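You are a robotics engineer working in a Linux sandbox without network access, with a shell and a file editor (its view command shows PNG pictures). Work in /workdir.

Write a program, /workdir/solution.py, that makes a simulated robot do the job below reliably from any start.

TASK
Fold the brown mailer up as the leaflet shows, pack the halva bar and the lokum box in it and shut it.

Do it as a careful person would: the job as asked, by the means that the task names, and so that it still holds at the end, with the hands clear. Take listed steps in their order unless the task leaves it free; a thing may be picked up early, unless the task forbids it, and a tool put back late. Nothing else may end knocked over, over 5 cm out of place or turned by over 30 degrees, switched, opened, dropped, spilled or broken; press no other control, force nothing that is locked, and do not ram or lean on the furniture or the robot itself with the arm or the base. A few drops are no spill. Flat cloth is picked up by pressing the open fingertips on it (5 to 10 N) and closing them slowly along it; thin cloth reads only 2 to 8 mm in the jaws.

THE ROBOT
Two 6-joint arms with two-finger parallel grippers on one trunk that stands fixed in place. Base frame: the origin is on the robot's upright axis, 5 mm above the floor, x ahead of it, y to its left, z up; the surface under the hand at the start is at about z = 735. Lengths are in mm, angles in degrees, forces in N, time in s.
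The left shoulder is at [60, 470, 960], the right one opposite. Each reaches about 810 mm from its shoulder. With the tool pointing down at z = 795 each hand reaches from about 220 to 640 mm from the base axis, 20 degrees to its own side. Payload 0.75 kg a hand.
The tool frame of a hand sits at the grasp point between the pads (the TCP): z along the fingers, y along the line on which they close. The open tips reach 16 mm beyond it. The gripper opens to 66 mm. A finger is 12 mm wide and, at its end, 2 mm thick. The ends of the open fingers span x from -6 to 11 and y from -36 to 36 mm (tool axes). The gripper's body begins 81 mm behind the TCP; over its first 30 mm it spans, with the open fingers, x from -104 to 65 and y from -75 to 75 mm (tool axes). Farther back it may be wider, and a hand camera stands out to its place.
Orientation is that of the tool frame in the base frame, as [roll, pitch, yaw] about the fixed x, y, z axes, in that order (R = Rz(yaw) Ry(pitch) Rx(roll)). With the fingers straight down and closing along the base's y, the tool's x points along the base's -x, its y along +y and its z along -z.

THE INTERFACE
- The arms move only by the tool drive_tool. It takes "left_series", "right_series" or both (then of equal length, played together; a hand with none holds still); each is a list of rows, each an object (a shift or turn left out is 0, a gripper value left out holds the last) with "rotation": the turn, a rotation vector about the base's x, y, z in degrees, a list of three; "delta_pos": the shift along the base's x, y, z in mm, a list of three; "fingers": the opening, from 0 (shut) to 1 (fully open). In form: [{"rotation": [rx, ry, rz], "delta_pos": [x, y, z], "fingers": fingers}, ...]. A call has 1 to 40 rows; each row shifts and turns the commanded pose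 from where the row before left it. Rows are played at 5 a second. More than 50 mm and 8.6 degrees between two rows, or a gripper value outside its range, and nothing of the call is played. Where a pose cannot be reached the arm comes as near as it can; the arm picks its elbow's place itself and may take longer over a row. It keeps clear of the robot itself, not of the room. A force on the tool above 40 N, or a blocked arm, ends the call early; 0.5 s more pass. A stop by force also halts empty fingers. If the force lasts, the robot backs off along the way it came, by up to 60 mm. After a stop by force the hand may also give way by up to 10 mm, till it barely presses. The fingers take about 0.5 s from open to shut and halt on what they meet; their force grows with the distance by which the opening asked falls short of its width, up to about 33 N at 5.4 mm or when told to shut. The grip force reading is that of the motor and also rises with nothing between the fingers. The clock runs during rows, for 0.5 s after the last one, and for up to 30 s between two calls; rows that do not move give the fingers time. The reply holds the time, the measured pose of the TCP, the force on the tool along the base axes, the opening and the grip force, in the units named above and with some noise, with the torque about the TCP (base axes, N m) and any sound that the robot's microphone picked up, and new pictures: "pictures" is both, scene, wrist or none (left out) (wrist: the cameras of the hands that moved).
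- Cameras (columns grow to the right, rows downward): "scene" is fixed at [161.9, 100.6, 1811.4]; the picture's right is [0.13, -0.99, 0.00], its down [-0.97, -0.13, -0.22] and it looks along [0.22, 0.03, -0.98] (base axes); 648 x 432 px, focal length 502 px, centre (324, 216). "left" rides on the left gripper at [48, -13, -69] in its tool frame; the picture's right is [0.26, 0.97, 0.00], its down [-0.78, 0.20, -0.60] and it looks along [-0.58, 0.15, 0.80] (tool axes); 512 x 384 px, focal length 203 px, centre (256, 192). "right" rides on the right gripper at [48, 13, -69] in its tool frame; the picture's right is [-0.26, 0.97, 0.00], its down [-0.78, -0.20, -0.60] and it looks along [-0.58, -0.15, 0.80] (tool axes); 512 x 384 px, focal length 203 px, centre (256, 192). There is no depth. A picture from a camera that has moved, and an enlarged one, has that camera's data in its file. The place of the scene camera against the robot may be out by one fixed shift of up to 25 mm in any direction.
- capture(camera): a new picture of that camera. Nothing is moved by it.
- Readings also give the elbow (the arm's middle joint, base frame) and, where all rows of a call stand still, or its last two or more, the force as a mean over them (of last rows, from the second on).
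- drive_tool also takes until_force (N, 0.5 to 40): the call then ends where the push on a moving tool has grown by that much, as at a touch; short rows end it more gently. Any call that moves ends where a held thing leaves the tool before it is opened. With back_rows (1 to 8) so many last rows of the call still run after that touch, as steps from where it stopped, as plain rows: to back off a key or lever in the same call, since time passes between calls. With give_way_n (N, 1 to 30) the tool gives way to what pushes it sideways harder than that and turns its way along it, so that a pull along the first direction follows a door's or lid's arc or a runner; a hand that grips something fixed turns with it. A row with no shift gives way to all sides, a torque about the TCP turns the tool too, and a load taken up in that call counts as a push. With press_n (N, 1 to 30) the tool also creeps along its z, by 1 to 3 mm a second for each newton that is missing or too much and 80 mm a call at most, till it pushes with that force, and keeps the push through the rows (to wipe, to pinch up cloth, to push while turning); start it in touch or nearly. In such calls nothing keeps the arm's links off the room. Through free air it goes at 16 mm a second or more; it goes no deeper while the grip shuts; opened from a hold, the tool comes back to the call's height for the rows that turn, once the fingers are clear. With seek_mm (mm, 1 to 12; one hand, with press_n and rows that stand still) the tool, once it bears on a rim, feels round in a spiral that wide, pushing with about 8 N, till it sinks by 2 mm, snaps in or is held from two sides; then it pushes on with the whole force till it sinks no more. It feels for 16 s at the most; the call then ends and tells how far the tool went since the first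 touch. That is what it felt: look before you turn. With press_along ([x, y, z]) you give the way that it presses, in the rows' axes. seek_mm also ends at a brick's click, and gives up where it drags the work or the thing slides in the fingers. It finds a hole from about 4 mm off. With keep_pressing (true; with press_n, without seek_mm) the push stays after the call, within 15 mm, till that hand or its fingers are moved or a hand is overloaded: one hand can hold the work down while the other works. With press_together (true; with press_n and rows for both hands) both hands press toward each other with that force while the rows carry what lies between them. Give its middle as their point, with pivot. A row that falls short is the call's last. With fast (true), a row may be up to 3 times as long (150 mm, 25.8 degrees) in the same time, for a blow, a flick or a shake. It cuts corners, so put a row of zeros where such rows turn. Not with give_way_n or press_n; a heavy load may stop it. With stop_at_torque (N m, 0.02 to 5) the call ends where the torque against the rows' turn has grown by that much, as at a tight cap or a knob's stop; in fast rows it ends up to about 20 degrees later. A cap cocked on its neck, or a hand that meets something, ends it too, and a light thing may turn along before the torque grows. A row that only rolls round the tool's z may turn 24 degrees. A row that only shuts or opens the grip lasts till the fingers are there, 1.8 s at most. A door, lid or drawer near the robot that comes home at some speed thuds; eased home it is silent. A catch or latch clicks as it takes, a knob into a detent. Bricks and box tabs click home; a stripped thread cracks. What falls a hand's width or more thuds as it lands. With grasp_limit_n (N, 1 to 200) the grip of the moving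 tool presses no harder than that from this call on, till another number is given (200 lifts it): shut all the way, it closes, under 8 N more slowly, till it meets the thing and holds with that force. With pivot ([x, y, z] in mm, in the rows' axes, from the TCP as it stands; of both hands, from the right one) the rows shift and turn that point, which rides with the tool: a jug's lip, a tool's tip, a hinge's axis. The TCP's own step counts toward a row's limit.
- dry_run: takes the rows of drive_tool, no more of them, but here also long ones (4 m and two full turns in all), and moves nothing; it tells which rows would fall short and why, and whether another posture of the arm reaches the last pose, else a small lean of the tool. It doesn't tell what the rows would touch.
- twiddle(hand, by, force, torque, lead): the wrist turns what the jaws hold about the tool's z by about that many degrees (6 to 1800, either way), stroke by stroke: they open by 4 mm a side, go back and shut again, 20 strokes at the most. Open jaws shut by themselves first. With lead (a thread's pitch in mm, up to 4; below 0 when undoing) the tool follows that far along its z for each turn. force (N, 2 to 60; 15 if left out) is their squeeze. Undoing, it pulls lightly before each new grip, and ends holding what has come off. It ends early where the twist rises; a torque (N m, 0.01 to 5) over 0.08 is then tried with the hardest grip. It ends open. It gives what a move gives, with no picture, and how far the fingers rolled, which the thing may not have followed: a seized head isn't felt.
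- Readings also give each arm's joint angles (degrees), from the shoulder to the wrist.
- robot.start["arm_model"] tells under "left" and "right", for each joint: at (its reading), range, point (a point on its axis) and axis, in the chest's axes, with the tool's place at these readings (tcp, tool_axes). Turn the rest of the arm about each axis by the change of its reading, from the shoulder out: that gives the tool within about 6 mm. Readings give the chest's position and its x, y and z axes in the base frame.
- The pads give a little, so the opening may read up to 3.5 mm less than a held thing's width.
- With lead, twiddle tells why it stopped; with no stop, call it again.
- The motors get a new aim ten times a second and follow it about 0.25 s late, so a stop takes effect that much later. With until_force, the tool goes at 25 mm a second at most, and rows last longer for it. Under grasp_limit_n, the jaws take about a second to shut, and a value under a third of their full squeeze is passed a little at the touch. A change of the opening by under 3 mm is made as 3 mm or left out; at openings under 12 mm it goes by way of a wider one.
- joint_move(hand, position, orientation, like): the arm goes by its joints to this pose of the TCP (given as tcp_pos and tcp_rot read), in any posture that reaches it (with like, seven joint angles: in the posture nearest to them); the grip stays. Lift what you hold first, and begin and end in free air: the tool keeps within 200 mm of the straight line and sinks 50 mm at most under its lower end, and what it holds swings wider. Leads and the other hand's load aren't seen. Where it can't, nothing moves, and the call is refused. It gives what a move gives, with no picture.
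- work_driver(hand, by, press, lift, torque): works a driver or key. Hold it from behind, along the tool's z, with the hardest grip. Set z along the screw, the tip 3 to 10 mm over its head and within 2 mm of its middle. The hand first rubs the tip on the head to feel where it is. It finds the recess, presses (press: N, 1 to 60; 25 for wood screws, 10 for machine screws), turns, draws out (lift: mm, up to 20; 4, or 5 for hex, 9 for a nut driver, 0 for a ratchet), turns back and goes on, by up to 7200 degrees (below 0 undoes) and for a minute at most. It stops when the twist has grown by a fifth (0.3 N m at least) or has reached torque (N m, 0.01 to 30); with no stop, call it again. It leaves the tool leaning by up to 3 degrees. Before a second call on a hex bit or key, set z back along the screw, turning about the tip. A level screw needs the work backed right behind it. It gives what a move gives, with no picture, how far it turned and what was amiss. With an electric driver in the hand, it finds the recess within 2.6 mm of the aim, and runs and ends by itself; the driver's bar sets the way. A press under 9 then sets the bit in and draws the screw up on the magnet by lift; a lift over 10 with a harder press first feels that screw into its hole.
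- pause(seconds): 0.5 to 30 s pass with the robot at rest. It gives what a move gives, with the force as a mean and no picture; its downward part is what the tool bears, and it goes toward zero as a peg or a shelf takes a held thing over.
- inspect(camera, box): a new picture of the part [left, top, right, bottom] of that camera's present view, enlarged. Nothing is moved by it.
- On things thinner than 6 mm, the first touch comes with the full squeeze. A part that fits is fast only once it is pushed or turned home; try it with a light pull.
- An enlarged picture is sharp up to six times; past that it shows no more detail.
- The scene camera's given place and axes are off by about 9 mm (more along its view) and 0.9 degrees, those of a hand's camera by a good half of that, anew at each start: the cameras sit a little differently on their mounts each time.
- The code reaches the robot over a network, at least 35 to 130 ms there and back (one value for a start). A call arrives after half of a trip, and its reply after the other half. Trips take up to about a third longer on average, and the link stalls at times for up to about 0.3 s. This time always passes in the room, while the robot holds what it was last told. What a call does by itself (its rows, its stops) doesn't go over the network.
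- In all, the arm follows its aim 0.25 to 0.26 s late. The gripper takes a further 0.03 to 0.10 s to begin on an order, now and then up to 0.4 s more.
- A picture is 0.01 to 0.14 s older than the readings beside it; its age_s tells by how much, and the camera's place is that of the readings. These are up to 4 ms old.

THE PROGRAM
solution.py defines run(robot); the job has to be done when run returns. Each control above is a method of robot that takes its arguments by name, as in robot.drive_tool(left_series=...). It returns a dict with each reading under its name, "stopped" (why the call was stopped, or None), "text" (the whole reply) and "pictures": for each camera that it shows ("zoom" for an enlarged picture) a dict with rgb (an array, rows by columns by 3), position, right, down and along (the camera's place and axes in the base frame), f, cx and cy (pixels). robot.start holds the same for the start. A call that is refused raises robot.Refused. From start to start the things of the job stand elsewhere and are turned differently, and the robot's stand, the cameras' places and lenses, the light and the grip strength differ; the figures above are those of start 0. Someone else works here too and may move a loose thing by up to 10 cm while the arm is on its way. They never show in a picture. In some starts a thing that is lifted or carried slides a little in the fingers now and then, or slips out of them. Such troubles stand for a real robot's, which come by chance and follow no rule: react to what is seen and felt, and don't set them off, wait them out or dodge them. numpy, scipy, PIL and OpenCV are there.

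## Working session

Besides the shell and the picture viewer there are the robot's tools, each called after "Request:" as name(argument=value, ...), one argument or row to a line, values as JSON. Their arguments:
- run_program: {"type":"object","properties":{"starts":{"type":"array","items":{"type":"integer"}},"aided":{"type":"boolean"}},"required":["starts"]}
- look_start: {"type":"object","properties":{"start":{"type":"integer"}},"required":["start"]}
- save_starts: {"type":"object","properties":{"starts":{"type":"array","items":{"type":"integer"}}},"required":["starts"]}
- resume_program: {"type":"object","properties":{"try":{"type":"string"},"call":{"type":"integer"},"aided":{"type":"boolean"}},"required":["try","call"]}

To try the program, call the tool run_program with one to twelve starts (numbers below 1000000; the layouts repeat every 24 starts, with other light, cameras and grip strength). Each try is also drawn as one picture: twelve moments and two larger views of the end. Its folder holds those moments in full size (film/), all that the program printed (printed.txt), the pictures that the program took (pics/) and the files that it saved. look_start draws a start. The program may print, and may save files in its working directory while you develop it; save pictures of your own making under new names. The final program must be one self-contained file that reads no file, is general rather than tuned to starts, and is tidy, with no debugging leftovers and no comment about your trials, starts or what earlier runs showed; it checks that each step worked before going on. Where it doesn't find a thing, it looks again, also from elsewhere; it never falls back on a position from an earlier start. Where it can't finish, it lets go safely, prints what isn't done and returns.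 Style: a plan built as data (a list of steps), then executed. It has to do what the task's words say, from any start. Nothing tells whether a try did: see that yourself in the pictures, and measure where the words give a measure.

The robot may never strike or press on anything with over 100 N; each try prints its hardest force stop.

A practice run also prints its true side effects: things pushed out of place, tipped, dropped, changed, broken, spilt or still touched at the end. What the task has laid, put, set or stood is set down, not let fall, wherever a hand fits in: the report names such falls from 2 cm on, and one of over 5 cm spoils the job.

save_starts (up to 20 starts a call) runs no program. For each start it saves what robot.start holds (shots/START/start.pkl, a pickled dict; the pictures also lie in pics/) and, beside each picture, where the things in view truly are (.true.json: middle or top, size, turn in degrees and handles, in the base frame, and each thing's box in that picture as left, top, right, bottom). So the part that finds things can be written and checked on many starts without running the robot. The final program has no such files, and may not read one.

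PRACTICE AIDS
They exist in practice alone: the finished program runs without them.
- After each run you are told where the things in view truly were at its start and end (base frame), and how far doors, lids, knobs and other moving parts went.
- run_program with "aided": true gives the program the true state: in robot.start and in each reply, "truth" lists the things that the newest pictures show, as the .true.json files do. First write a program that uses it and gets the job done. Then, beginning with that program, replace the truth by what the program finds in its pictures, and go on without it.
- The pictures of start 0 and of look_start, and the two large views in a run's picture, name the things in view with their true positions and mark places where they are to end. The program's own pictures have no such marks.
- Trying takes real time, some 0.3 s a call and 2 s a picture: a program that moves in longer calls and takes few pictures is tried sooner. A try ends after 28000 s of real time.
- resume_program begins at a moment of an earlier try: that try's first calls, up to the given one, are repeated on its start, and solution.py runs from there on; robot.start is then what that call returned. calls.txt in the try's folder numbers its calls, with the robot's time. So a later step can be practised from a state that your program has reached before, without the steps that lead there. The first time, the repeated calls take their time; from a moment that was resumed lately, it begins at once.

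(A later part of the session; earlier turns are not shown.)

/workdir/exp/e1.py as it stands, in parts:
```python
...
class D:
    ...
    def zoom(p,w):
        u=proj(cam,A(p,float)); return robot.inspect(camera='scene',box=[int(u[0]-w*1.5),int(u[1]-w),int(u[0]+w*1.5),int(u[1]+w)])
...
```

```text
truly, parts that move: brown mailer left lid wing turns from 90 (shut) to 0 (open) degrees: 0 at the start, 0 to 152 on the way, 90.4 at the end; brown mailer left back ear turns from 90 (shut) to 0 (open) degrees: 0 at the start, -0.2 to 141.8 on the way, 89.5 at the end; brown mailer right front ear turns from 90 (shut) to 0 (open) degrees: -0 at the start, -20.1 to 148.2 on the way, 89.5 at the end; brown mailer front wall turns from 90 (shut) to 0 (open) degrees: 0 at the start, 0 to 145.2 on the way, 89.3 at the end; brown mailer right outer wall turns from 90 (shut) to 0 (open) degrees: -0 at the start, -0 to 90.4 on the way, 89.6 at the end; brown mailer lid turns from 90 (shut) to 0 (open) degrees: -0 at the start, -2 to 91.3 on the way, 91.3 at the end; brown mailer right wall top turns from 90 (shut) to 0 (open) degrees: 0 at the start, 0 to 99.4 on the way, 85.3 at the end; brown mailer back wall turns from 90 (shut) to 0 (open) degrees: -0 at the start, -0 to 127 on the way, 91 at the end
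The mailer is folded, packed and shut.

start 155: the program ran to its end; ended at 1079 s after 495 calls; force stops 0; side effects: none; picture: runs/105_start155/film.png
truly, at the start (base frame, mm): brown mailer middle [306.0, -120.0, 739.0], turned -116.0 degrees; halva bar middle [265.0, 288.0, 746.0], turned 59.0 degrees; brown mailer inside top [309.0, -122.0, 740.0], turned -116.0 degrees; lokum box middle [306.0, -413.0, 747.0], turned -10.0 degrees; brown mailer right lid wing middle [418.0, -297.0, 739.0], turned to 0.0 degrees (shut 90.0, open 0.0); brown mailer right back ear middle [332.0, -268.0, 739.0], turned to 0.0 degrees (shut 90.0, open 0.0); brown mailer left outer wall middle [362.0, -4.0, 739.0], turned to -0.0 degrees (shut 90.0, open 0.0); brown mailer left wall top middle [377.0, 26.0, 739.0], turned to 0.0 degrees (shut 90.0, open 0.0); brown mailer left inner wall middle [392.0, 56.0, 739.0], turned to 0.0 degrees (shut 90.0, open 0.0); brown mailer left front ear middle [280.0, 27.0, 739.0], turned to -0.0 degrees (shut 90.0, open 0.0); brown mailer lid middle [465.0, -198.0, 739.0], turned to -0.0 degrees (shut 90.0, open 0.0); brown mailer left back ear middle [438.0, -50.0, 739.0], turned to 0.0 degrees (shut 90.0, open 0.0); brown mailer back wall middle [386.0, -160.0, 739.0], turned to -0.0 degrees (shut 90.0, open 0.0); brown mailer tuck flap middle [541.0, -235.0, 739.0], turned to -0.0 degrees (shut 90.0, open 0.0); brown mailer right outer wall middle [249.0, -236.0, 739.0], turned to -0.0 degrees (shut 90.0, open 0.0); brown mailer right wall top middle [234.0, -267.0, 739.0], turned to 0.0 degrees (shut 90.0, open 0.0)
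truly, at the end (base frame, mm): brown mailer middle [367.0, 2.0, 739.0], turned -89.0 degrees; brown mailer left wall top middle [366.0, 97.0, 800.0], turned to 82.2 degrees (shut 90.0, open 0.0); brown mailer right wall top middle [368.0, -93.0, 800.0], turned to 83.3 degrees (shut 90.0, open 0.0); brown mailer left outer wall middle [366.0, 100.0, 770.0], turned to 89.6 degrees (shut 90.0, open 0.0); brown mailer right outer wall middle [368.0, -97.0, 770.0], turned to 89.6 degrees (shut 90.0, open 0.0); brown mailer right front ear middle [335.0, -94.0, 768.0], turned to 89.5 degrees (shut 90.0, open 0.0); brown mailer left inner wall middle [366.0, 93.0, 771.0], turned to 97.0 degrees (shut 90.0, open 0.0); brown mailer left lid wing middle [367.0, 88.0, 775.0], turned to 91.8 degrees (shut 90.0, open 0.0); brown mailer right inner wall middle [368.0, -90.0, 771.0], turned to 96.0 degrees (shut 90.0, open 0.0); brown mailer right lid wing middle [369.0, -85.0, 775.0], turned to 90.5 degrees (shut 90.0, open 0.0); brown mailer lid middle [368.0, 2.0, 798.0], turned to 91.5 degrees (shut 90.0, open 0.0); brown mailer front wall middle [308.0, 1.0, 769.0], turned to 89.3 degrees (shut 90.0, open 0.0); brown mailer tuck flap middle [311.0, 1.0, 768.0], turned to 88.1 degrees (shut 90.0, open 0.0); brown mailer back wall middle [426.0, 2.0, 770.0], turned to 90.8 degrees (shut 90.0, open 0.0); leaflet middle [705.0, -240.0, 870.0], turned -94.0 degrees
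truly, parts that move: brown mailer right lid wing turns from 90 (shut) to 0 (open) degrees: 0 at the start, 0 to 152.2 on the way, 90.5 at the end; brown mailer right back ear turns from 90 (shut) to 0 (open) degrees: 0 at the start, -0.8 to 142.6 on the way, 89.5 at the end; brown mailer left outer wall turns from 90 (shut) to 0 (open) degrees: -0 at the start, -0 to 90.4 on the way, 89.6 at the end; brown mailer left wall top turns from 90 (shut) to 0 (open) degrees: 0 at the start, 0 to 99.2 on the way, 82.2 at the end; brown mailer left inner wall turns from 90 (shut) to 0 (open) degrees: 0 at the start, 0 to 110.1 on the way, 97 at the end; brown mailer left front ear turns from 90 (shut) to 0 (open) degrees: -0 at the start, -20.8 to 149.1 on the way, 89.5 at the end; brown mailer lid turns from 90 (shut) to 0 (open) degrees: -0 at the start, -1.4 to 91.5 on the way, 91.5 at the end; brown mailer left back ear turns from 90 (shut) to 0 (open) degrees: 0 at the start, -0.1 to 146.2 on the way, 89.5 at the end
The mailer is folded, packed and shut.
```

```bash
cd /workdir && cp solution.py old/solution_105.py && ls runs/105_start148 && ls runs/105_start148/pics | tail -60 | tr '\n' ' '; echo; ls runs/105_start148/film | tr '\n' ' '; echo; grep -n -i "stop\|force" runs/105_start148/calls.txt | head; cat runs/105_start148/printed.txt; for s in 144 145 146 147 148 149 150 151 152 153 154 155; do echo -n "$s $(ls runs/105_start$s/pics/*.png | wc -l) | "; done
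```

```text
calls.txt
film
film.png
pics
printed.txt
solution.py
383_zoom.json 383_zoom.png 384_left.json 384_left.png 385_right.json 385_right.png 391_zoom.json 391_zoom.png 392_left.json 392_left.png 393_right.json 393_right.png 395_left.json 395_left.png 398_left.json 398_left.png 410_left.json 410_left.png 413_zoom.json 413_zoom.png 414_left.json 414_left.png 415_right.json 415_right.png 417_right.json 417_right.png 420_right.json 420_right.png 432_right.json 432_right.png 435_zoom.json 435_zoom.png 436_left.json 436_left.png 437_right.json 437_right.png 453_zoom.json 453_zoom.png 454_left.json 454_left.png 455_right.json 455_right.png 471_zoom.json 471_zoom.png 472_left.json 472_left.png 473_right.json 473_right.png 486_zoom.json 486_zoom.png 487_left.json 487_left.png 488_right.json 488_right.png 499_zoom.json 499_zoom.png 500_left.json 500_left.png 501_right.json 501_right.png 
00_0s.png 01_36s.png 02_68s.png 03_106s.png 04_151s.png 05_219s.png 06_320s.png 07_456s.png 08_638s.png 09_747s.png 10_878s.png 11_1020s.png 
The mailer is folded, packed and shut.
144 127 | 145 117 | 146 116 | 147 140 | 148 124 | 149 123 | 150 116 | 151 120 | 152 118 | 153 120 | 154 117 | 155 132 | 
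```

View /workdir/runs/105_start148/film.png

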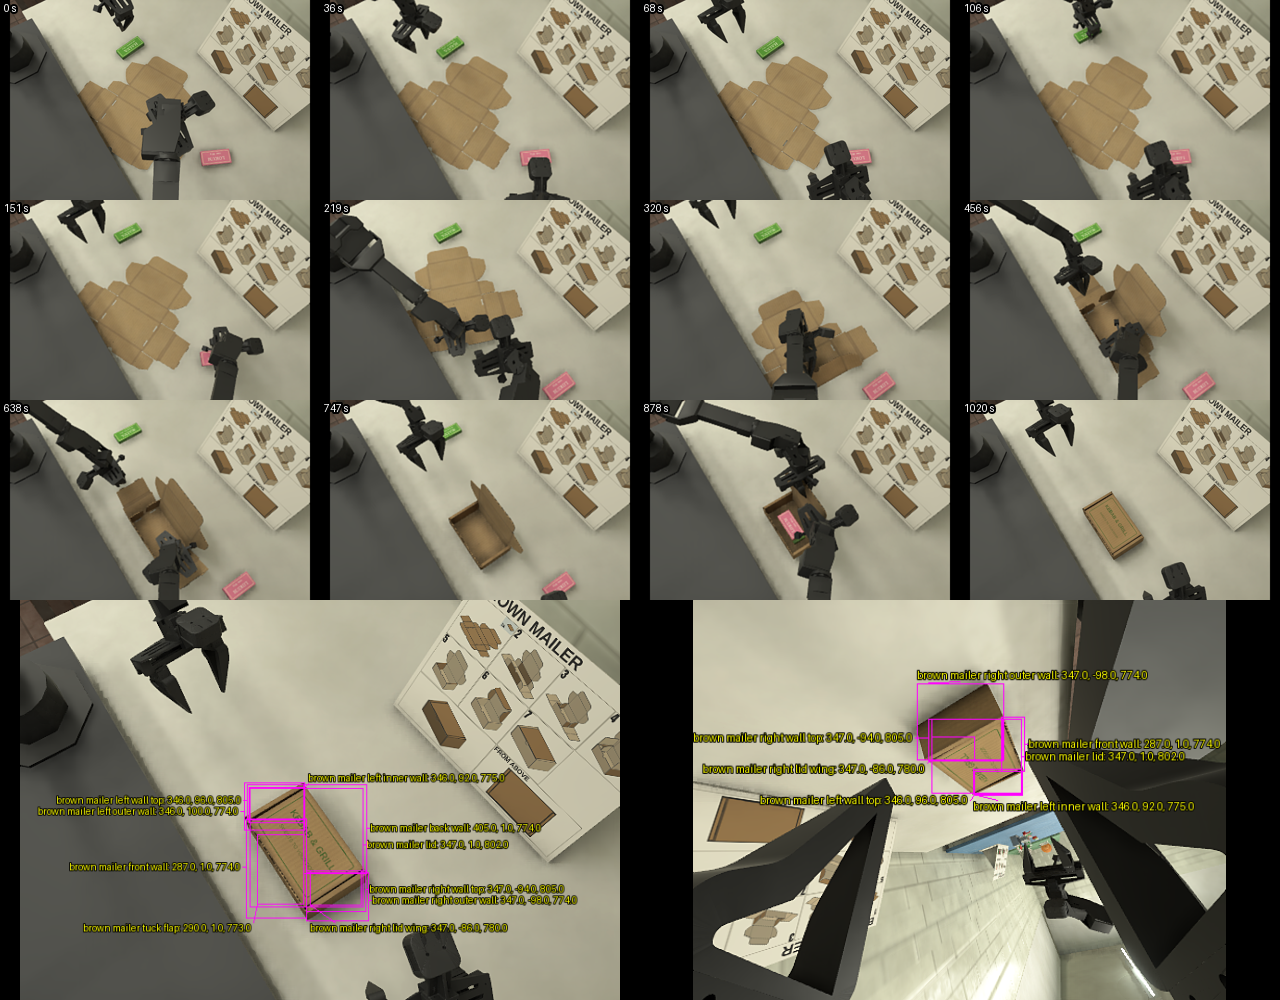

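```bash
cd /workdir && python3 - <<'E'
import glob,os
from PIL import Image,ImageDraw
W,H=240,160
M=Image.new('RGB',(W*6,H*6))
for k,s in enumerate(range(144,156)):
    z=sorted(glob.glob(f'runs/105_start{s}/pics/*zoom.png'),key=lambda f:int(os.path.basename(f).split('_')[0]))
    for j,f in enumerate((z[-6],z[-5],z[-1])):
        im=Image.open(f).convert('RGB').resize((W,H),Image.LANCZOS); ImageDraw.Draw(im).text((3,3),f'{s} {os.path.basename(f)[:3]}',fill=(255,0,0))
        M.paste(im,((k%2*3+j)*W,k//2*H))
M.save('view/final_105.png')
E
cmp solution.py runs/105_start148/solution.py && echo "solution.py is the tested file"; grep -n "suppress" solution.py
```

```text
solution.py is the tested file
1293:        with contextlib.suppress(Trouble):
1628:            with contextlib.suppress(Trouble):
1634:            with contextlib.suppress(Trouble):
1638:            with contextlib.suppress(Trouble):
1714:            with contextlib.suppress(Trouble):
```

View /workdir/view/final_105.png

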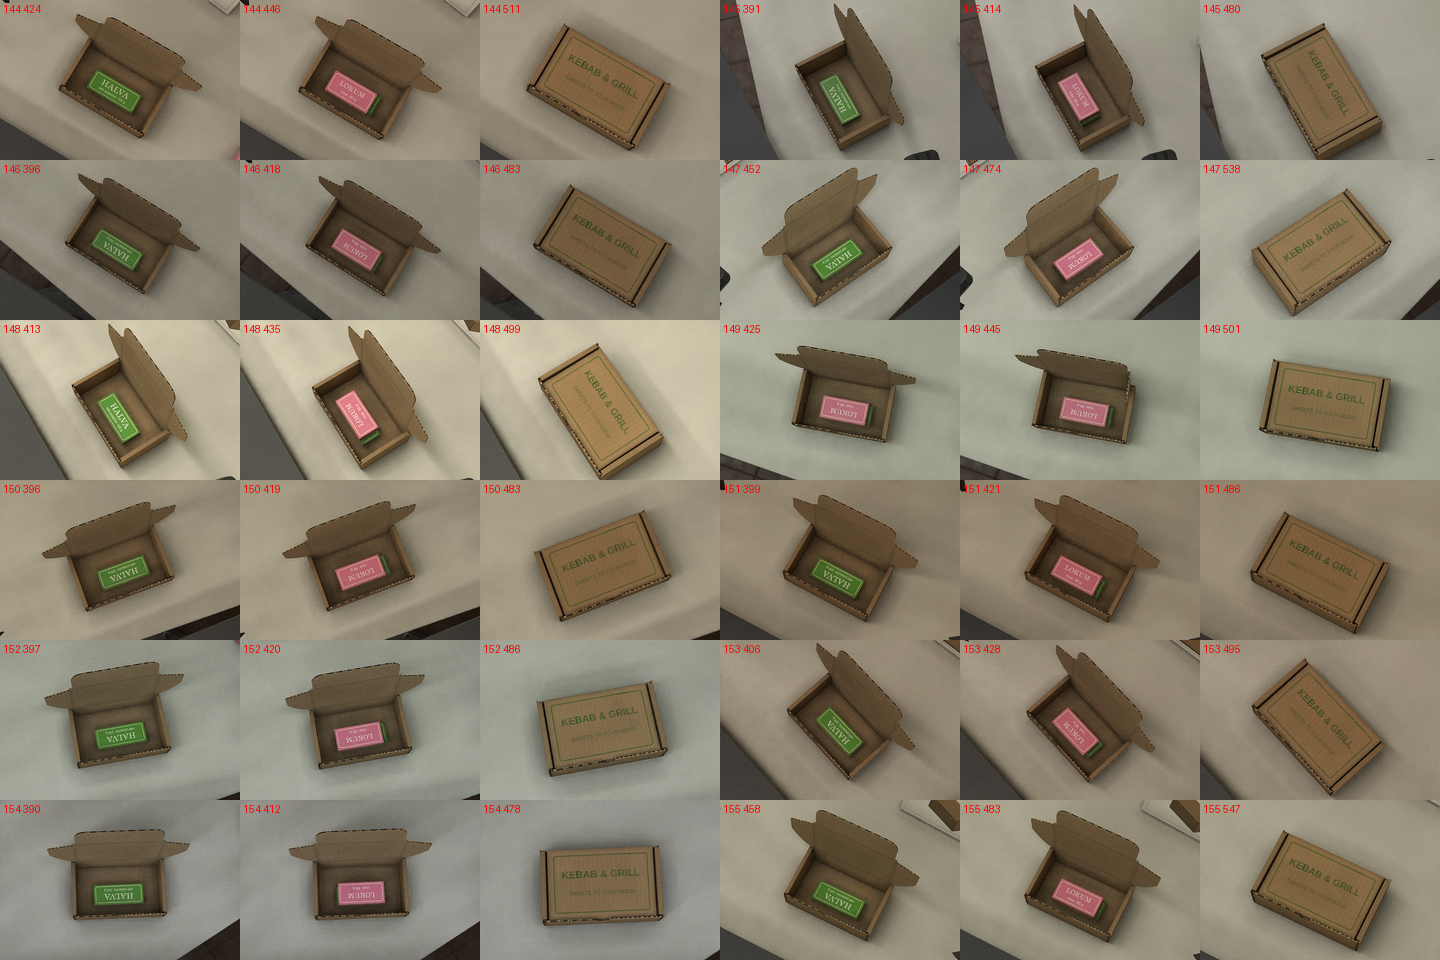

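Request:
run_program(
  starts=[156,157,158,159,160,161,162,163,164,165,166,167],
)

```text
start 156: the program ran to its end; ended at 1020 s after 450 calls; force stops 0; side effects: none; picture: runs/106_start156/film.png
truly, at the start (base frame, mm): brown mailer middle [337.0, -137.0, 738.0], turned -96.0 degrees; halva bar middle [476.0, 238.0, 745.0], turned 90.0 degrees; brown mailer inside top [341.0, -138.0, 739.0], turned -96.0 degrees; lokum box middle [354.0, -462.0, 746.0], turned 130.0 degrees; brown mailer left inner wall middle [357.0, 58.0, 738.0], turned to 0.0 degrees (shut 90.0, open 0.0); brown mailer left wall top middle [354.0, 25.0, 738.0], turned to 0.0 degrees (shut 90.0, open 0.0); brown mailer left outer wall middle [350.0, -9.0, 738.0], turned to -0.0 degrees (shut 90.0, open 0.0); brown mailer left front ear middle [262.0, -8.0, 738.0], turned to -0.0 degrees (shut 90.0, open 0.0); brown mailer left back ear middle [437.0, -26.0, 738.0], turned to 0.0 degrees (shut 90.0, open 0.0); brown mailer right inner wall middle [317.0, -332.0, 738.0], turned to 0.0 degrees (shut 90.0, open 0.0); brown mailer right wall top middle [320.0, -299.0, 738.0], turned to 0.0 degrees (shut 90.0, open 0.0); brown mailer right back ear middle [412.0, -267.0, 738.0], turned to 0.0 degrees (shut 90.0, open 0.0); brown mailer right outer wall middle [324.0, -266.0, 738.0], turned to -0.0 degrees (shut 90.0, open 0.0); brown mailer left lid wing middle [526.0, -47.0, 738.0], turned to 0.0 degrees (shut 90.0, open 0.0); brown mailer front wall middle [248.0, -128.0, 738.0], turned to 0.0 degrees (shut 90.0, open 0.0); brown mailer right lid wing middle [503.0, -265.0, 738.0], turned to 0.0 degrees (shut 90.0, open 0.0)
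truly, at the end (base frame, mm): brown mailer middle [372.0, 3.0, 738.0], turned -90.0 degrees; brown mailer right wall top middle [372.0, -92.0, 799.0], turned to 82.3 degrees (shut 90.0, open 0.0); brown mailer left wall top middle [372.0, 98.0, 799.0], turned to 84.2 degrees (shut 90.0, open 0.0); brown mailer right outer wall middle [372.0, -95.0, 769.0], turned to 89.6 degrees (shut 90.0, open 0.0); brown mailer left outer wall middle [372.0, 102.0, 769.0], turned to 89.6 degrees (shut 90.0, open 0.0); brown mailer right inner wall middle [372.0, -88.0, 770.0], turned to 96.9 degrees (shut 90.0, open 0.0); brown mailer left inner wall middle [372.0, 95.0, 770.0], turned to 95.1 degrees (shut 90.0, open 0.0); brown mailer left lid wing middle [373.0, 90.0, 774.0], turned to 90.6 degrees (shut 90.0, open 0.0); brown mailer right lid wing middle [373.0, -82.0, 774.0], turned to 93.4 degrees (shut 90.0, open 0.0); brown mailer lid middle [373.0, 3.0, 797.0], turned to 91.5 degrees (shut 90.0, open 0.0); brown mailer front wall middle [313.0, 3.0, 768.0], turned to 89.3 degrees (shut 90.0, open 0.0); brown mailer tuck flap middle [316.0, 3.0, 767.0], turned to 88.1 degrees (shut 90.0, open 0.0); brown mailer back wall middle [431.0, 3.0, 769.0], turned to 90.8 degrees (shut 90.0, open 0.0); leaflet middle [731.0, -256.0, 869.0], turned -122.0 degrees
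truly, parts that move: brown mailer left inner wall turns from 90 (shut) to 0 (open) degrees: 0 at the start, 0 to 106.1 on the way, 95.1 at the end; brown mailer left wall top turns from 90 (shut) to 0 (open) degrees: 0 at the start, 0 to 99.4 on the way, 84.2 at the end; brown mailer left outer wall turns from 90 (shut) to 0 (open) degrees: -0 at the start, -0 to 90.4 on the way, 89.6 at the end; brown mailer left front ear turns from 90 (shut) to 0 (open) degrees: -0 at the start, -22.8 to 147.4 on the way, 89.5 at the end; brown mailer left back ear turns from 90 (shut) to 0 (open) degrees: 0 at the start, -0.3 to 143.8 on the way, 89.5 at the end; brown mailer right inner wall turns from 90 (shut) to 0 (open) degrees: 0 at the start, -0.1 to 108.9 on the way, 96.9 at the end; brown mailer right wall top turns from 90 (shut) to 0 (open) degrees: 0 at the start, -0.2 to 99.5 on the way, 82.3 at the end; brown mailer right back ear turns from 90 (shut) to 0 (open) degrees: 0 at the start, -0.6 to 143.9 on the way, 89.5 at the end
The mailer is folded, packed and shut.

start 157: the program ran to its end; ended at 951 s after 428 calls; force stops 0; side effects: none; picture: runs/106_start157/film.png
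truly, at the start (base frame, mm): brown mailer middle [305.0, -168.0, 732.0], turned -103.0 degrees; halva bar middle [376.0, 143.0, 739.0], turned -14.0 degrees; brown mailer inside top [308.0, -169.0, 733.0], turned -103.0 degrees; lokum box middle [426.0, -535.0, 740.0], turned 8.0 degrees; brown mailer right back ear middle [362.0, -306.0, 732.0], turned to 0.0 degrees (shut 90.0, open 0.0); brown mailer right inner wall middle [259.0, -358.0, 732.0], turned to 0.0 degrees (shut 90.0, open 0.0); brown mailer right wall top middle [267.0, -326.0, 732.0], turned to 0.0 degrees (shut 90.0, open 0.0); brown mailer right lid wing middle [453.0, -316.0, 732.0], turned to 0.0 degrees (shut 90.0, open 0.0); brown mailer right outer wall middle [275.0, -293.0, 732.0], turned to -0.0 degrees (shut 90.0, open 0.0); brown mailer left front ear middle [247.0, -29.0, 732.0], turned to -0.0 degrees (shut 90.0, open 0.0); brown mailer left outer wall middle [334.0, -42.0, 732.0], turned to -0.0 degrees (shut 90.0, open 0.0); brown mailer left wall top middle [342.0, -9.0, 732.0], turned to 0.0 degrees (shut 90.0, open 0.0); brown mailer left inner wall middle [350.0, 23.0, 732.0], turned to 0.0 degrees (shut 90.0, open 0.0); brown mailer left back ear middle [418.0, -70.0, 732.0], turned to 0.0 degrees (shut 90.0, open 0.0); brown mailer front wall middle [218.0, -147.0, 732.0], turned to 0.0 degrees (shut 90.0, open 0.0); brown mailer right front ear middle [191.0, -265.0, 732.0], turned to -0.0 degrees (shut 90.0, open 0.0)
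truly, at the end (base frame, mm): brown mailer middle [366.0, 7.0, 732.0], turned -90.0 degrees; brown mailer right wall top middle [365.0, -88.0, 793.0], turned to 84.7 degrees (shut 90.0, open 0.0); brown mailer left wall top middle [366.0, 103.0, 793.0], turned to 85.7 degrees (shut 90.0, open 0.0); brown mailer right outer wall middle [365.0, -91.0, 763.0], turned to 89.6 degrees (shut 90.0, open 0.0); brown mailer left outer wall middle [366.0, 106.0, 763.0], turned to 89.6 degrees (shut 90.0, open 0.0); brown mailer right front ear middle [332.0, -87.0, 761.0], turned to 89.5 degrees (shut 90.0, open 0.0); brown mailer right inner wall middle [365.0, -84.0, 764.0], turned to 94.6 degrees (shut 90.0, open 0.0); brown mailer left inner wall middle [366.0, 99.0, 763.0], turned to 93.6 degrees (shut 90.0, open 0.0); brown mailer left lid wing middle [367.0, 94.0, 768.0], turned to 91.0 degrees (shut 90.0, open 0.0); brown mailer right lid wing middle [366.0, -78.0, 768.0], turned to 93.9 degrees (shut 90.0, open 0.0); brown mailer lid middle [367.0, 7.0, 791.0], turned to 91.5 degrees (shut 90.0, open 0.0); brown mailer front wall middle [307.0, 8.0, 762.0], turned to 89.3 degrees (shut 90.0, open 0.0); brown mailer tuck flap middle [310.0, 8.0, 761.0], turned to 88.0 degrees (shut 90.0, open 0.0); brown mailer back wall middle [424.0, 7.0, 763.0], turned to 90.8 degrees (shut 90.0, open 0.0); leaflet middle [728.0, -215.0, 863.0], turned -104.0 degrees
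truly, parts that move: brown mailer right back ear turns from 90 (shut) to 0 (open) degrees: 0 at the start, 0 to 145.2 on the way, 89.5 at the end; brown mailer right inner wall turns from 90 (shut) to 0 (open) degrees: 0 at the start, -0.1 to 110.1 on the way, 94.6 at the end; brown mailer right wall top turns from 90 (shut) to 0 (open) degrees: 0 at the start, -0.2 to 99.5 on the way, 84.7 at the end; brown mailer right lid wing turns from 90 (shut) to 0 (open) degrees: 0 at the start, 0 to 157.7 on the way, 93.9 at the end; brown mailer right outer wall turns from 90 (shut) to 0 (open) degrees: -0 at the start, -0.3 to 90.4 on the way, 89.6 at the end; brown mailer left front ear turns from 90 (shut) to 0 (open) degrees: -0 at the start, -22 to 148.7 on the way, 89.5 at the end; brown mailer left outer wall turns from 90 (shut) to 0 (open) degrees: -0 at the start, -0 to 90.5 on the way, 89.6 at the end; brown mailer left wall top turns from 90 (shut) to 0 (open) degrees: 0 at the start, 0 to 99 on the way, 85.7 at the end
The mailer is folded, packed and shut.

start 158: the program ran to its end; ended at 1014 s after 451 calls; force stops 0; side effects: none; picture: runs/106_start158/film.png
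truly, at the start (base frame, mm): brown mailer middle [301.0, -108.0, 750.0], turned -124.0 degrees; halva bar middle [475.0, 153.0, 757.0], turned 151.0 degrees; brown mailer inside top [305.0, -110.0, 751.0], turned -124.0 degrees; lokum box middle [282.0, -451.0, 758.0], turned -21.0 degrees; brown mailer left outer wall middle [374.0, -1.0, 750.0], turned to -0.0 degrees (shut 90.0, open 0.0); brown mailer left wall top middle [393.0, 27.0, 750.0], turned to 0.0 degrees (shut 90.0, open 0.0); brown mailer left front ear middle [297.0, 42.0, 750.0], turned to -0.0 degrees (shut 90.0, open 0.0); brown mailer left inner wall middle [412.0, 54.0, 750.0], turned to 0.0 degrees (shut 90.0, open 0.0); brown mailer left back ear middle [442.0, -58.0, 750.0], turned to 0.0 degrees (shut 90.0, open 0.0); brown mailer front wall middle [228.0, -57.0, 750.0], turned to 0.0 degrees (shut 90.0, open 0.0); brown mailer back wall middle [375.0, -158.0, 750.0], turned to -0.0 degrees (shut 90.0, open 0.0); brown mailer left lid wing middle [510.0, -118.0, 750.0], turned to 0.0 degrees (shut 90.0, open 0.0); brown mailer right lid wing middle [387.0, -299.0, 750.0], turned to 0.0 degrees (shut 90.0, open 0.0); brown mailer lid middle [448.0, -208.0, 750.0], turned to -0.0 degrees (shut 90.0, open 0.0); brown mailer right back ear middle [306.0, -257.0, 750.0], turned to 0.0 degrees (shut 90.0, open 0.0); brown mailer right front ear middle [160.0, -158.0, 750.0], turned to -0.0 degrees (shut 90.0, open 0.0)
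truly, at the end (base frame, mm): brown mailer middle [357.0, -1.0, 750.0], turned -90.0 degrees; brown mailer left wall top middle [357.0, 94.0, 811.0], turned to 83.8 degrees (shut 90.0, open 0.0); brown mailer right wall top middle [357.0, -96.0, 811.0], turned to 83.7 degrees (shut 90.0, open 0.0); brown mailer left outer wall middle [357.0, 98.0, 781.0], turned to 89.6 degrees (shut 90.0, open 0.0); brown mailer right outer wall middle [357.0, -99.0, 781.0], turned to 89.6 degrees (shut 90.0, open 0.0); brown mailer left front ear middle [324.0, 94.0, 779.0], turned to 89.5 degrees (shut 90.0, open 0.0); brown mailer left inner wall middle [357.0, 91.0, 782.0], turned to 95.5 degrees (shut 90.0, open 0.0); brown mailer left lid wing middle [357.0, 85.0, 786.0], turned to 91.9 degrees (shut 90.0, open 0.0); brown mailer right inner wall middle [357.0, -92.0, 782.0], turned to 95.6 degrees (shut 90.0, open 0.0); brown mailer right lid wing middle [358.0, -87.0, 786.0], turned to 91.9 degrees (shut 90.0, open 0.0); brown mailer lid middle [358.0, -1.0, 809.0], turned to 91.5 degrees (shut 90.0, open 0.0); brown mailer front wall middle [298.0, -1.0, 780.0], turned to 89.4 degrees (shut 90.0, open 0.0); brown mailer tuck flap middle [301.0, -1.0, 779.0], turned to 88.0 degrees (shut 90.0, open 0.0); brown mailer back wall middle [415.0, -1.0, 781.0], turned to 90.8 degrees (shut 90.0, open 0.0); leaflet middle [731.0, -322.0, 881.0], turned -107.0 degrees
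truly, parts that move: brown mailer left outer wall turns from 90 (shut) to 0 (open) degrees: -0 at the start, -0 to 90.5 on the way, 89.6 at the end; brown mailer left wall top turns from 90 (shut) to 0 (open) degrees: 0 at the start, 0 to 99.2 on the way, 83.8 at the end; brown mailer left front ear turns from 90 (shut) to 0 (open) degrees: -0 at the start, -20.6 to 148.2 on the way, 89.5 at the end; brown mailer left inner wall turns from 90 (shut) to 0 (open) degrees: 0 at the start, 0 to 109.2 on the way, 95.5 at the end; brown mailer left back ear turns from 90 (shut) to 0 (open) degrees: 0 at the start, 0 to 144.7 on the way, 89.5 at the end; brown mailer front wall turns from 90 (shut) to 0 (open) degrees: 0 at the start, 0 to 145.4 on the way, 89.4 at the end; brown mailer back wall turns from 90 (shut) to 0 (open) degrees: -0 at the start, -1.6 to 129.4 on the way, 90.8 at the end; brown mailer left lid wing turns from 90 (shut) to 0 (open) degrees: 0 at the start, 0 to 154.5 on the way, 91.9 at the end
The mailer is folded, packed and shut.

start 159: the program ran to its end; ended at 1003 s after 445 calls; force stops 0; side effects: none; picture: runs/106_start159/film.png
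truly, at the start (base frame, mm): brown mailer middle [338.0, -48.0, 746.0], turned -58.0 degrees; halva bar middle [470.0, 269.0, 753.0], turned -81.0 degrees; brown mailer inside top [341.0, -46.0, 747.0], turned -58.0 degrees; lokum box middle [457.0, -362.0, 754.0], turned -35.0 degrees; brown mailer right inner wall middle [441.0, -214.0, 746.0], turned to 0.0 degrees (shut 90.0, open 0.0); brown mailer right wall top middle [424.0, -186.0, 746.0], turned to 0.0 degrees (shut 90.0, open 0.0); brown mailer right outer wall middle [406.0, -157.0, 746.0], turned to -0.0 degrees (shut 90.0, open 0.0); brown mailer right front ear middle [327.0, -198.0, 746.0], turned to -0.0 degrees (shut 90.0, open 0.0); brown mailer right back ear middle [477.0, -104.0, 746.0], turned to 0.0 degrees (shut 90.0, open 0.0); brown mailer left outer wall middle [269.0, 61.0, 746.0], turned to -0.0 degrees (shut 90.0, open 0.0); brown mailer left wall top middle [251.0, 90.0, 746.0], turned to 0.0 degrees (shut 90.0, open 0.0); brown mailer left inner wall middle [234.0, 118.0, 746.0], turned to 0.0 degrees (shut 90.0, open 0.0); brown mailer right lid wing middle [547.0, -46.0, 746.0], turned to 0.0 degrees (shut 90.0, open 0.0); brown mailer left back ear middle [348.0, 101.0, 746.0], turned to 0.0 degrees (shut 90.0, open 0.0); brown mailer front wall middle [262.0, -95.0, 746.0], turned to 0.0 degrees (shut 90.0, open 0.0); brown mailer left front ear middle [199.0, 8.0, 746.0], turned to -0.0 degrees (shut 90.0, open 0.0)
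truly, at the end (base frame, mm): brown mailer left wall top middle [366.0, 96.0, 807.0], turned to 84.0 degrees (shut 90.0, open 0.0); brown mailer right wall top middle [370.0, -94.0, 807.0], turned to 82.3 degrees (shut 90.0, open 0.0); brown mailer left outer wall middle [366.0, 99.0, 777.0], turned to 89.6 degrees (shut 90.0, open 0.0); brown mailer left front ear middle [333.0, 95.0, 775.0], turned to 89.5 degrees (shut 90.0, open 0.0); brown mailer right outer wall middle [370.0, -98.0, 777.0], turned to 89.6 degrees (shut 90.0, open 0.0); brown mailer left inner wall middle [366.0, 92.0, 778.0], turned to 95.3 degrees (shut 90.0, open 0.0); brown mailer left lid wing middle [366.0, 87.0, 782.0], turned to 91.6 degrees (shut 90.0, open 0.0); brown mailer right inner wall middle [370.0, -91.0, 778.0], turned to 96.9 degrees (shut 90.0, open 0.0); brown mailer right lid wing middle [370.0, -86.0, 782.0], turned to 90.6 degrees (shut 90.0, open 0.0); brown mailer lid middle [368.0, 1.0, 804.0], turned to 91.2 degrees (shut 90.0, open 0.0); brown mailer front wall middle [308.0, 0.0, 776.0], turned to 89.2 degrees (shut 90.0, open 0.0); brown mailer tuck flap middle [311.0, 0.0, 775.0], turned to 88.4 degrees (shut 90.0, open 0.0); brown mailer back wall middle [426.0, 2.0, 776.0], turned to 91.1 degrees (shut 90.0, open 0.0)
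truly, parts that move: brown mailer right inner wall turns from 90 (shut) to 0 (open) degrees: 0 at the start, 0 to 107.5 on the way, 96.9 at the end; brown mailer right wall top turns from 90 (shut) to 0 (open) degrees: 0 at the start, -0.1 to 99.5 on the way, 82.3 at the end; brown mailer right outer wall turns from 90 (shut) to 0 (open) degrees: -0 at the start, -0 to 90.4 on the way, 89.6 at the end; brown mailer right front ear turns from 90 (shut) to 0 (open) degrees: -0 at the start, -18.1 to 147.8 on the way, 89.5 at the end; brown mailer right back ear turns from 90 (shut) to 0 (open) degrees: 0 at the start, 0 to 145.2 on the way, 89.5 at the end; brown mailer left outer wall turns from 90 (shut) to 0 (open) degrees: -0 at the start, -0 to 90.4 on the way, 89.6 at the end; brown mailer left wall top turns from 90 (shut) to 0 (open) degrees: 0 at the start, -0.2 to 99.1 on the way, 84 at the end; brown mailer left inner wall turns from 90 (shut) to 0 (open) degrees: 0 at the start, -0.1 to 108.8 on the way, 95.3 at the end
pack the lokum box: the lokum box has been moved
The mailer is folded, packed and shut.

start 160: the program ran to its end; ended at 1041 s after 473 calls; force stops 0; side effects: none; picture: runs/106_start160/film.png
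truly, at the start (base frame, mm): brown mailer middle [293.0, -2.0, 734.0], turned -90.0 degrees; halva bar middle [266.0, 358.0, 742.0], turned -101.0 degrees; brown mailer inside top [297.0, -2.0, 736.0], turned -90.0 degrees; lokum box middle [466.0, -291.0, 742.0], turned -17.0 degrees; brown mailer left back ear middle [380.0, 119.0, 734.0], turned to 0.0 degrees (shut 90.0, open 0.0); brown mailer left lid wing middle [471.0, 108.0, 734.0], turned to 0.0 degrees (shut 90.0, open 0.0); brown mailer left inner wall middle [292.0, 194.0, 734.0], turned to 0.0 degrees (shut 90.0, open 0.0); brown mailer left wall top middle [292.0, 160.0, 734.0], turned to 0.0 degrees (shut 90.0, open 0.0); brown mailer right wall top middle [294.0, -165.0, 734.0], turned to 0.0 degrees (shut 90.0, open 0.0); brown mailer right outer wall middle [293.0, -131.0, 734.0], turned to -0.0 degrees (shut 90.0, open 0.0); brown mailer right inner wall middle [294.0, -199.0, 734.0], turned to 0.0 degrees (shut 90.0, open 0.0); brown mailer left outer wall middle [292.0, 127.0, 734.0], turned to -0.0 degrees (shut 90.0, open 0.0); brown mailer right back ear middle [382.0, -123.0, 734.0], turned to 0.0 degrees (shut 90.0, open 0.0); brown mailer right front ear middle [205.0, -124.0, 734.0], turned to -0.0 degrees (shut 90.0, open 0.0); brown mailer right lid wing middle [472.0, -111.0, 734.0], turned to 0.0 degrees (shut 90.0, open 0.0); brown mailer back wall middle [382.0, -2.0, 734.0], turned to -0.0 degrees (shut 90.0, open 0.0)
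truly, at the end (base frame, mm): brown mailer right wall top middle [372.0, -95.0, 795.0], turned to 88.2 degrees (shut 90.0, open 0.0); brown mailer left wall top middle [372.0, 96.0, 795.0], turned to 87.3 degrees (shut 90.0, open 0.0); brown mailer right outer wall middle [372.0, -98.0, 765.0], turned to 89.5 degrees (shut 90.0, open 0.0); brown mailer left outer wall middle [372.0, 99.0, 765.0], turned to 89.6 degrees (shut 90.0, open 0.0); brown mailer right lid wing middle [373.0, -86.0, 770.0], turned to 91.0 degrees (shut 90.0, open 0.0); brown mailer right inner wall middle [372.0, -91.0, 766.0], turned to 91.1 degrees (shut 90.0, open 0.0); brown mailer left inner wall middle [372.0, 92.0, 766.0], turned to 92.0 degrees (shut 90.0, open 0.0); brown mailer left lid wing middle [373.0, 87.0, 770.0], turned to 91.7 degrees (shut 90.0, open 0.0); brown mailer lid middle [373.0, 0.0, 793.0], turned to 91.3 degrees (shut 90.0, open 0.0); brown mailer front wall middle [313.0, 0.0, 765.0], turned to 89.3 degrees (shut 90.0, open 0.0); brown mailer tuck flap middle [316.0, 0.0, 764.0], turned to 88.3 degrees (shut 90.0, open 0.0); brown mailer back wall middle [431.0, 0.0, 765.0], turned to 91.0 degrees (shut 90.0, open 0.0)
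truly, parts that move: brown mailer left back ear turns from 90 (shut) to 0 (open) degrees: 0 at the start, -0.4 to 144.1 on the way, 89.5 at the end; brown mailer left lid wing turns from 90 (shut) to 0 (open) degrees: 0 at the start, 0 to 154.1 on the way, 91.7 at the end; brown mailer left inner wall turns from 90 (shut) to 0 (open) degrees: 0 at the start, -0.1 to 107.9 on the way, 92 at the end; brown mailer left wall top turns from 90 (shut) to 0 (open) degrees: 0 at the start, -0.1 to 99.3 on the way, 87.3 at the end; brown mailer right wall top turns from 90 (shut) to 0 (open) degrees: 0 at the start, 0 to 99.4 on the way, 88.2 at the end; brown mailer right outer wall turns from 90 (shut) to 0 (open) degrees: -0 at the start, -0 to 90.4 on the way, 89.5 at the end; brown mailer right inner wall turns from 90 (shut) to 0 (open) degrees: 0 at the start, 0 to 109 on the way, 91.1 at the end; brown mailer left outer wall turns from 90 (shut) to 0 (open) degrees: -0 at the start, -0 to 90.4 on the way, 89.6 at the end
make room beside the lokum box: the lokum box has been moved
The mailer is folded, packed and shut.

start 161: the program ran to its end; ended at 1114 s after 496 calls; force stops 0; side effects: none; picture: runs/106_start161/film.png
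truly, at the start (base frame, mm): brown mailer middle [323.0, 16.0, 738.0], turned -105.0 degrees; halva bar middle [497.0, 270.0, 746.0], turned 141.0 degrees; brown mailer inside top [327.0, 15.0, 740.0], turned -105.0 degrees; lokum box middle [364.0, -400.0, 746.0], turned 40.0 degrees; brown mailer left outer wall middle [356.0, 141.0, 738.0], turned to -0.0 degrees (shut 90.0, open 0.0); brown mailer left wall top middle [365.0, 174.0, 738.0], turned to 0.0 degrees (shut 90.0, open 0.0); brown mailer left front ear middle [269.0, 156.0, 738.0], turned to -0.0 degrees (shut 90.0, open 0.0); brown mailer left back ear middle [439.0, 111.0, 738.0], turned to 0.0 degrees (shut 90.0, open 0.0); brown mailer left inner wall middle [373.0, 206.0, 738.0], turned to 0.0 degrees (shut 90.0, open 0.0); brown mailer front wall middle [237.0, 39.0, 738.0], turned to 0.0 degrees (shut 90.0, open 0.0); brown mailer back wall middle [410.0, -7.0, 738.0], turned to -0.0 degrees (shut 90.0, open 0.0); brown mailer right back ear middle [378.0, -123.0, 738.0], turned to 0.0 degrees (shut 90.0, open 0.0); brown mailer right inner wall middle [273.0, -173.0, 738.0], turned to 0.0 degrees (shut 90.0, open 0.0); brown mailer right wall top middle [282.0, -141.0, 738.0], turned to 0.0 degrees (shut 90.0, open 0.0); brown mailer right lid wing middle [468.0, -135.0, 738.0], turned to 0.0 degrees (shut 90.0, open 0.0); brown mailer right outer wall middle [290.0, -108.0, 738.0], turned to -0.0 degrees (shut 90.0, open 0.0)
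truly, at the end (base frame, mm): brown mailer middle [367.0, 4.0, 738.0], turned -89.0 degrees; brown mailer right wall top middle [369.0, -92.0, 800.0], turned to 82.8 degrees (shut 90.0, open 0.0); brown mailer left wall top middle [366.0, 99.0, 800.0], turned to 84.2 degrees (shut 90.0, open 0.0); brown mailer right outer wall middle [369.0, -95.0, 769.0], turned to 89.6 degrees (shut 90.0, open 0.0); brown mailer right front ear middle [336.0, -92.0, 768.0], turned to 89.5 degrees (shut 90.0, open 0.0); brown mailer left outer wall middle [366.0, 102.0, 769.0], turned to 89.6 degrees (shut 90.0, open 0.0); brown mailer right inner wall middle [369.0, -88.0, 770.0], turned to 96.5 degrees (shut 90.0, open 0.0); brown mailer right lid wing middle [369.0, -83.0, 775.0], turned to 91.7 degrees (shut 90.0, open 0.0); brown mailer left inner wall middle [366.0, 95.0, 770.0], turned to 95.1 degrees (shut 90.0, open 0.0); brown mailer left lid wing middle [367.0, 90.0, 775.0], turned to 90.8 degrees (shut 90.0, open 0.0); brown mailer lid middle [368.0, 4.0, 797.0], turned to 91.5 degrees (shut 90.0, open 0.0); brown mailer front wall middle [308.0, 3.0, 769.0], turned to 89.3 degrees (shut 90.0, open 0.0); brown mailer tuck flap middle [311.0, 3.0, 768.0], turned to 88.0 degrees (shut 90.0, open 0.0); brown mailer back wall middle [426.0, 4.0, 769.0], turned to 90.8 degrees (shut 90.0, open 0.0)
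truly, parts that move: brown mailer left outer wall turns from 90 (shut) to 0 (open) degrees: -0 at the start, -0 to 90.4 on the way, 89.6 at the end; brown mailer left wall top turns from 90 (shut) to 0 (open) degrees: 0 at the start, 0 to 99.3 on the way, 84.2 at the end; brown mailer left front ear turns from 90 (shut) to 0 (open) degrees: -0 at the start, -21 to 148.1 on the way, 89.5 at the end; brown mailer left back ear turns from 90 (shut) to 0 (open) degrees: 0 at the start, -0.2 to 143.3 on the way, 89.5 at the end; brown mailer left inner wall turns from 90 (shut) to 0 (open) degrees: 0 at the start, 0 to 107 on the way, 95.1 at the end; brown mailer front wall turns from 90 (shut) to 0 (open) degrees: 0 at the start, 0 to 145.5 on the way, 89.3 at the end; brown mailer back wall turns from 90 (shut) to 0 (open) degrees: -0 at the start, -0.1 to 128.9 on the way, 90.8 at the end; brown mailer right back ear turns from 90 (shut) to 0 (open) degrees: 0 at the start, -0.1 to 145.8 on the way, 89.5 at the end
The mailer is folded, packed and shut.

start 162: the program ran to its end; ended at 1196 s after 542 calls; force stops 0; side effects: none; picture: runs/106_start162/film.png
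truly, at the start (base frame, mm): brown mailer middle [304.0, -37.0, 737.0], turned -132.0 degrees; halva bar middle [499.0, 308.0, 745.0], turned 27.0 degrees; brown mailer inside top [307.0, -40.0, 739.0], turned -132.0 degrees; lokum box middle [299.0, -291.0, 745.0], turned 172.0 degrees; brown mailer left front ear middle [319.0, 112.0, 737.0], turned to -0.0 degrees (shut 90.0, open 0.0); brown mailer left outer wall middle [390.0, 59.0, 737.0], turned to -0.0 degrees (shut 90.0, open 0.0); brown mailer left wall top middle [412.0, 84.0, 737.0], turned to 0.0 degrees (shut 90.0, open 0.0); brown mailer back wall middle [370.0, -97.0, 737.0], turned to -0.0 degrees (shut 90.0, open 0.0); brown mailer right back ear middle [288.0, -186.0, 737.0], turned to 0.0 degrees (shut 90.0, open 0.0); brown mailer left inner wall middle [435.0, 109.0, 737.0], turned to 0.0 degrees (shut 90.0, open 0.0); brown mailer right outer wall middle [217.0, -133.0, 737.0], turned to -0.0 degrees (shut 90.0, open 0.0); brown mailer front wall middle [237.0, 23.0, 737.0], turned to 0.0 degrees (shut 90.0, open 0.0); brown mailer right lid wing middle [363.0, -238.0, 737.0], turned to 0.0 degrees (shut 90.0, open 0.0); brown mailer lid middle [436.0, -156.0, 737.0], turned to -0.0 degrees (shut 90.0, open 0.0); brown mailer right wall top middle [195.0, -158.0, 737.0], turned to 0.0 degrees (shut 90.0, open 0.0); brown mailer left back ear middle [450.0, -6.0, 737.0], turned to 0.0 degrees (shut 90.0, open 0.0)
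truly, at the end (base frame, mm): brown mailer middle [358.0, -1.0, 737.0], turned -89.0 degrees; brown mailer right wall top middle [359.0, -96.0, 799.0], turned to 82.3 degrees (shut 90.0, open 0.0); brown mailer left wall top middle [357.0, 94.0, 799.0], turned to 83.2 degrees (shut 90.0, open 0.0); brown mailer right outer wall middle [359.0, -100.0, 768.0], turned to 89.6 degrees (shut 90.0, open 0.0); brown mailer right inner wall middle [359.0, -92.0, 769.0], turned to 97.0 degrees (shut 90.0, open 0.0); brown mailer right lid wing middle [359.0, -88.0, 774.0], turned to 89.9 degrees (shut 90.0, open 0.0); brown mailer left outer wall middle [357.0, 98.0, 768.0], turned to 89.6 degrees (shut 90.0, open 0.0); brown mailer left front ear middle [324.0, 94.0, 767.0], turned to 89.5 degrees (shut 90.0, open 0.0); brown mailer left inner wall middle [357.0, 90.0, 769.0], turned to 96.1 degrees (shut 90.0, open 0.0); brown mailer left lid wing middle [358.0, 85.0, 774.0], turned to 92.3 degrees (shut 90.0, open 0.0); brown mailer lid middle [358.0, -1.0, 796.0], turned to 91.5 degrees (shut 90.0, open 0.0); brown mailer front wall middle [298.0, -2.0, 768.0], turned to 89.3 degrees (shut 90.0, open 0.0); brown mailer tuck flap middle [302.0, -2.0, 767.0], turned to 88.0 degrees (shut 90.0, open 0.0); brown mailer back wall middle [416.0, 0.0, 768.0], turned to 90.8 degrees (shut 90.0, open 0.0)
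truly, parts that move: brown mailer left front ear turns from 90 (shut) to 0 (open) degrees: -0 at the start, -23.2 to 145 on the way, 89.5 at the end; brown mailer left outer wall turns from 90 (shut) to 0 (open) degrees: -0 at the start, -0 to 90.4 on the way, 89.6 at the end; brown mailer left wall top turns from 90 (shut) to 0 (open) degrees: 0 at the start, -0.1 to 99.4 on the way, 83.2 at the end; brown mailer back wall turns from 90 (shut) to 0 (open) degrees: -0 at the start, -1.1 to 128.7 on the way, 90.8 at the end; brown mailer right back ear turns from 90 (shut) to 0 (open) degrees: 0 at the start, -0.2 to 143 on the way, 89.5 at the end; brown mailer left inner wall turns from 90 (shut) to 0 (open) degrees: 0 at the start, 0 to 110.5 on the way, 96.1 at the end; brown mailer right outer wall turns from 90 (shut) to 0 (open) degrees: -0 at the start, -0.1 to 90.4 on the way, 89.6 at the end; brown mailer front wall turns from 90 (shut) to 0 (open) degrees: 0 at the start, 0 to 146.3 on the way, 89.3 at the end
make room beside the halva bar: the halva bar has been moved
The mailer is folded, packed and shut.

start 163: the program ran to its end; ended at 954 s after 421 calls; force stops 0; side effects: none; picture: runs/106_start163/film.png
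truly, at the start (base frame, mm): brown mailer middle [362.0, 21.0, 748.0], turned -130.0 degrees; halva bar middle [399.0, 430.0, 756.0], turned 72.0 degrees; brown mailer inside top [366.0, 18.0, 750.0], turned -130.0 degrees; lokum box middle [414.0, -365.0, 756.0], turned -177.0 degrees; brown mailer right back ear middle [352.0, -129.0, 748.0], turned to 0.0 degrees (shut 90.0, open 0.0); brown mailer right outer wall middle [280.0, -78.0, 748.0], turned to -0.0 degrees (shut 90.0, open 0.0); brown mailer right wall top middle [258.0, -104.0, 748.0], turned to 0.0 degrees (shut 90.0, open 0.0); brown mailer right inner wall middle [236.0, -129.0, 748.0], turned to 0.0 degrees (shut 90.0, open 0.0); brown mailer right lid wing middle [429.0, -178.0, 748.0], turned to 0.0 degrees (shut 90.0, open 0.0); brown mailer back wall middle [431.0, -37.0, 748.0], turned to -0.0 degrees (shut 90.0, open 0.0); brown mailer left front ear middle [373.0, 170.0, 748.0], turned to -0.0 degrees (shut 90.0, open 0.0); brown mailer front wall middle [294.0, 78.0, 748.0], turned to 0.0 degrees (shut 90.0, open 0.0); brown mailer right front ear middle [217.0, -15.0, 748.0], turned to -0.0 degrees (shut 90.0, open 0.0); brown mailer lid middle [498.0, -93.0, 748.0], turned to -0.0 degrees (shut 90.0, open 0.0); brown mailer left outer wall middle [445.0, 120.0, 748.0], turned to -0.0 degrees (shut 90.0, open 0.0); brown mailer left wall top middle [467.0, 145.0, 748.0], turned to 0.0 degrees (shut 90.0, open 0.0)
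truly, at the end (base frame, mm): brown mailer right wall top middle [353.0, -98.0, 810.0], turned to 83.2 degrees (shut 90.0, open 0.0); brown mailer left wall top middle [352.0, 92.0, 810.0], turned to 84.2 degrees (shut 90.0, open 0.0); brown mailer right outer wall middle [353.0, -102.0, 779.0], turned to 89.6 degrees (shut 90.0, open 0.0); brown mailer right front ear middle [320.0, -98.0, 778.0], turned to 89.5 degrees (shut 90.0, open 0.0); brown mailer right inner wall middle [353.0, -95.0, 780.0], turned to 96.1 degrees (shut 90.0, open 0.0); brown mailer left outer wall middle [352.0, 95.0, 779.0], turned to 89.6 degrees (shut 90.0, open 0.0); brown mailer right lid wing middle [353.0, -88.0, 784.0], turned to 94.7 degrees (shut 90.0, open 0.0); brown mailer left inner wall middle [352.0, 88.0, 780.0], turned to 95.1 degrees (shut 90.0, open 0.0); brown mailer left lid wing middle [353.0, 83.0, 784.0], turned to 91.4 degrees (shut 90.0, open 0.0); brown mailer lid middle [353.0, -3.0, 807.0], turned to 91.5 degrees (shut 90.0, open 0.0); brown mailer front wall middle [293.0, -3.0, 779.0], turned to 89.3 degrees (shut 90.0, open 0.0); brown mailer tuck flap middle [296.0, -3.0, 778.0], turned to 88.0 degrees (shut 90.0, open 0.0); brown mailer back wall middle [411.0, -3.0, 779.0], turned to 90.8 degrees (shut 90.0, open 0.0)
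truly, parts that move: brown mailer right back ear turns from 90 (shut) to 0 (open) degrees: 0 at the start, 0 to 144.9 on the way, 89.5 at the end; brown mailer right outer wall turns from 90 (shut) to 0 (open) degrees: -0 at the start, -0.2 to 90.4 on the way, 89.6 at the end; brown mailer right wall top turns from 90 (shut) to 0 (open) degrees: 0 at the start, -1.5 to 99.5 on the way, 83.2 at the end; brown mailer right inner wall turns from 90 (shut) to 0 (open) degrees: 0 at the start, -0.6 to 108.6 on the way, 96.1 at the end; brown mailer right lid wing turns from 90 (shut) to 0 (open) degrees: 0 at the start, 0 to 159.1 on the way, 94.7 at the end; brown mailer back wall turns from 90 (shut) to 0 (open) degrees: -0 at the start, -0.1 to 130.2 on the way, 90.8 at the end; brown mailer left front ear turns from 90 (shut) to 0 (open) degrees: -0 at the start, -20.2 to 145.8 on the way, 89.5 at the end; brown mailer front wall turns from 90 (shut) to 0 (open) degrees: 0 at the start, 0 to 145.2 on the way, 89.3 at the end
The mailer is folded, packed and shut.

start 164: the program ran to its end; ended at 1027 s after 453 calls; force stops 0; side effects: none; picture: runs/106_start164/film.png
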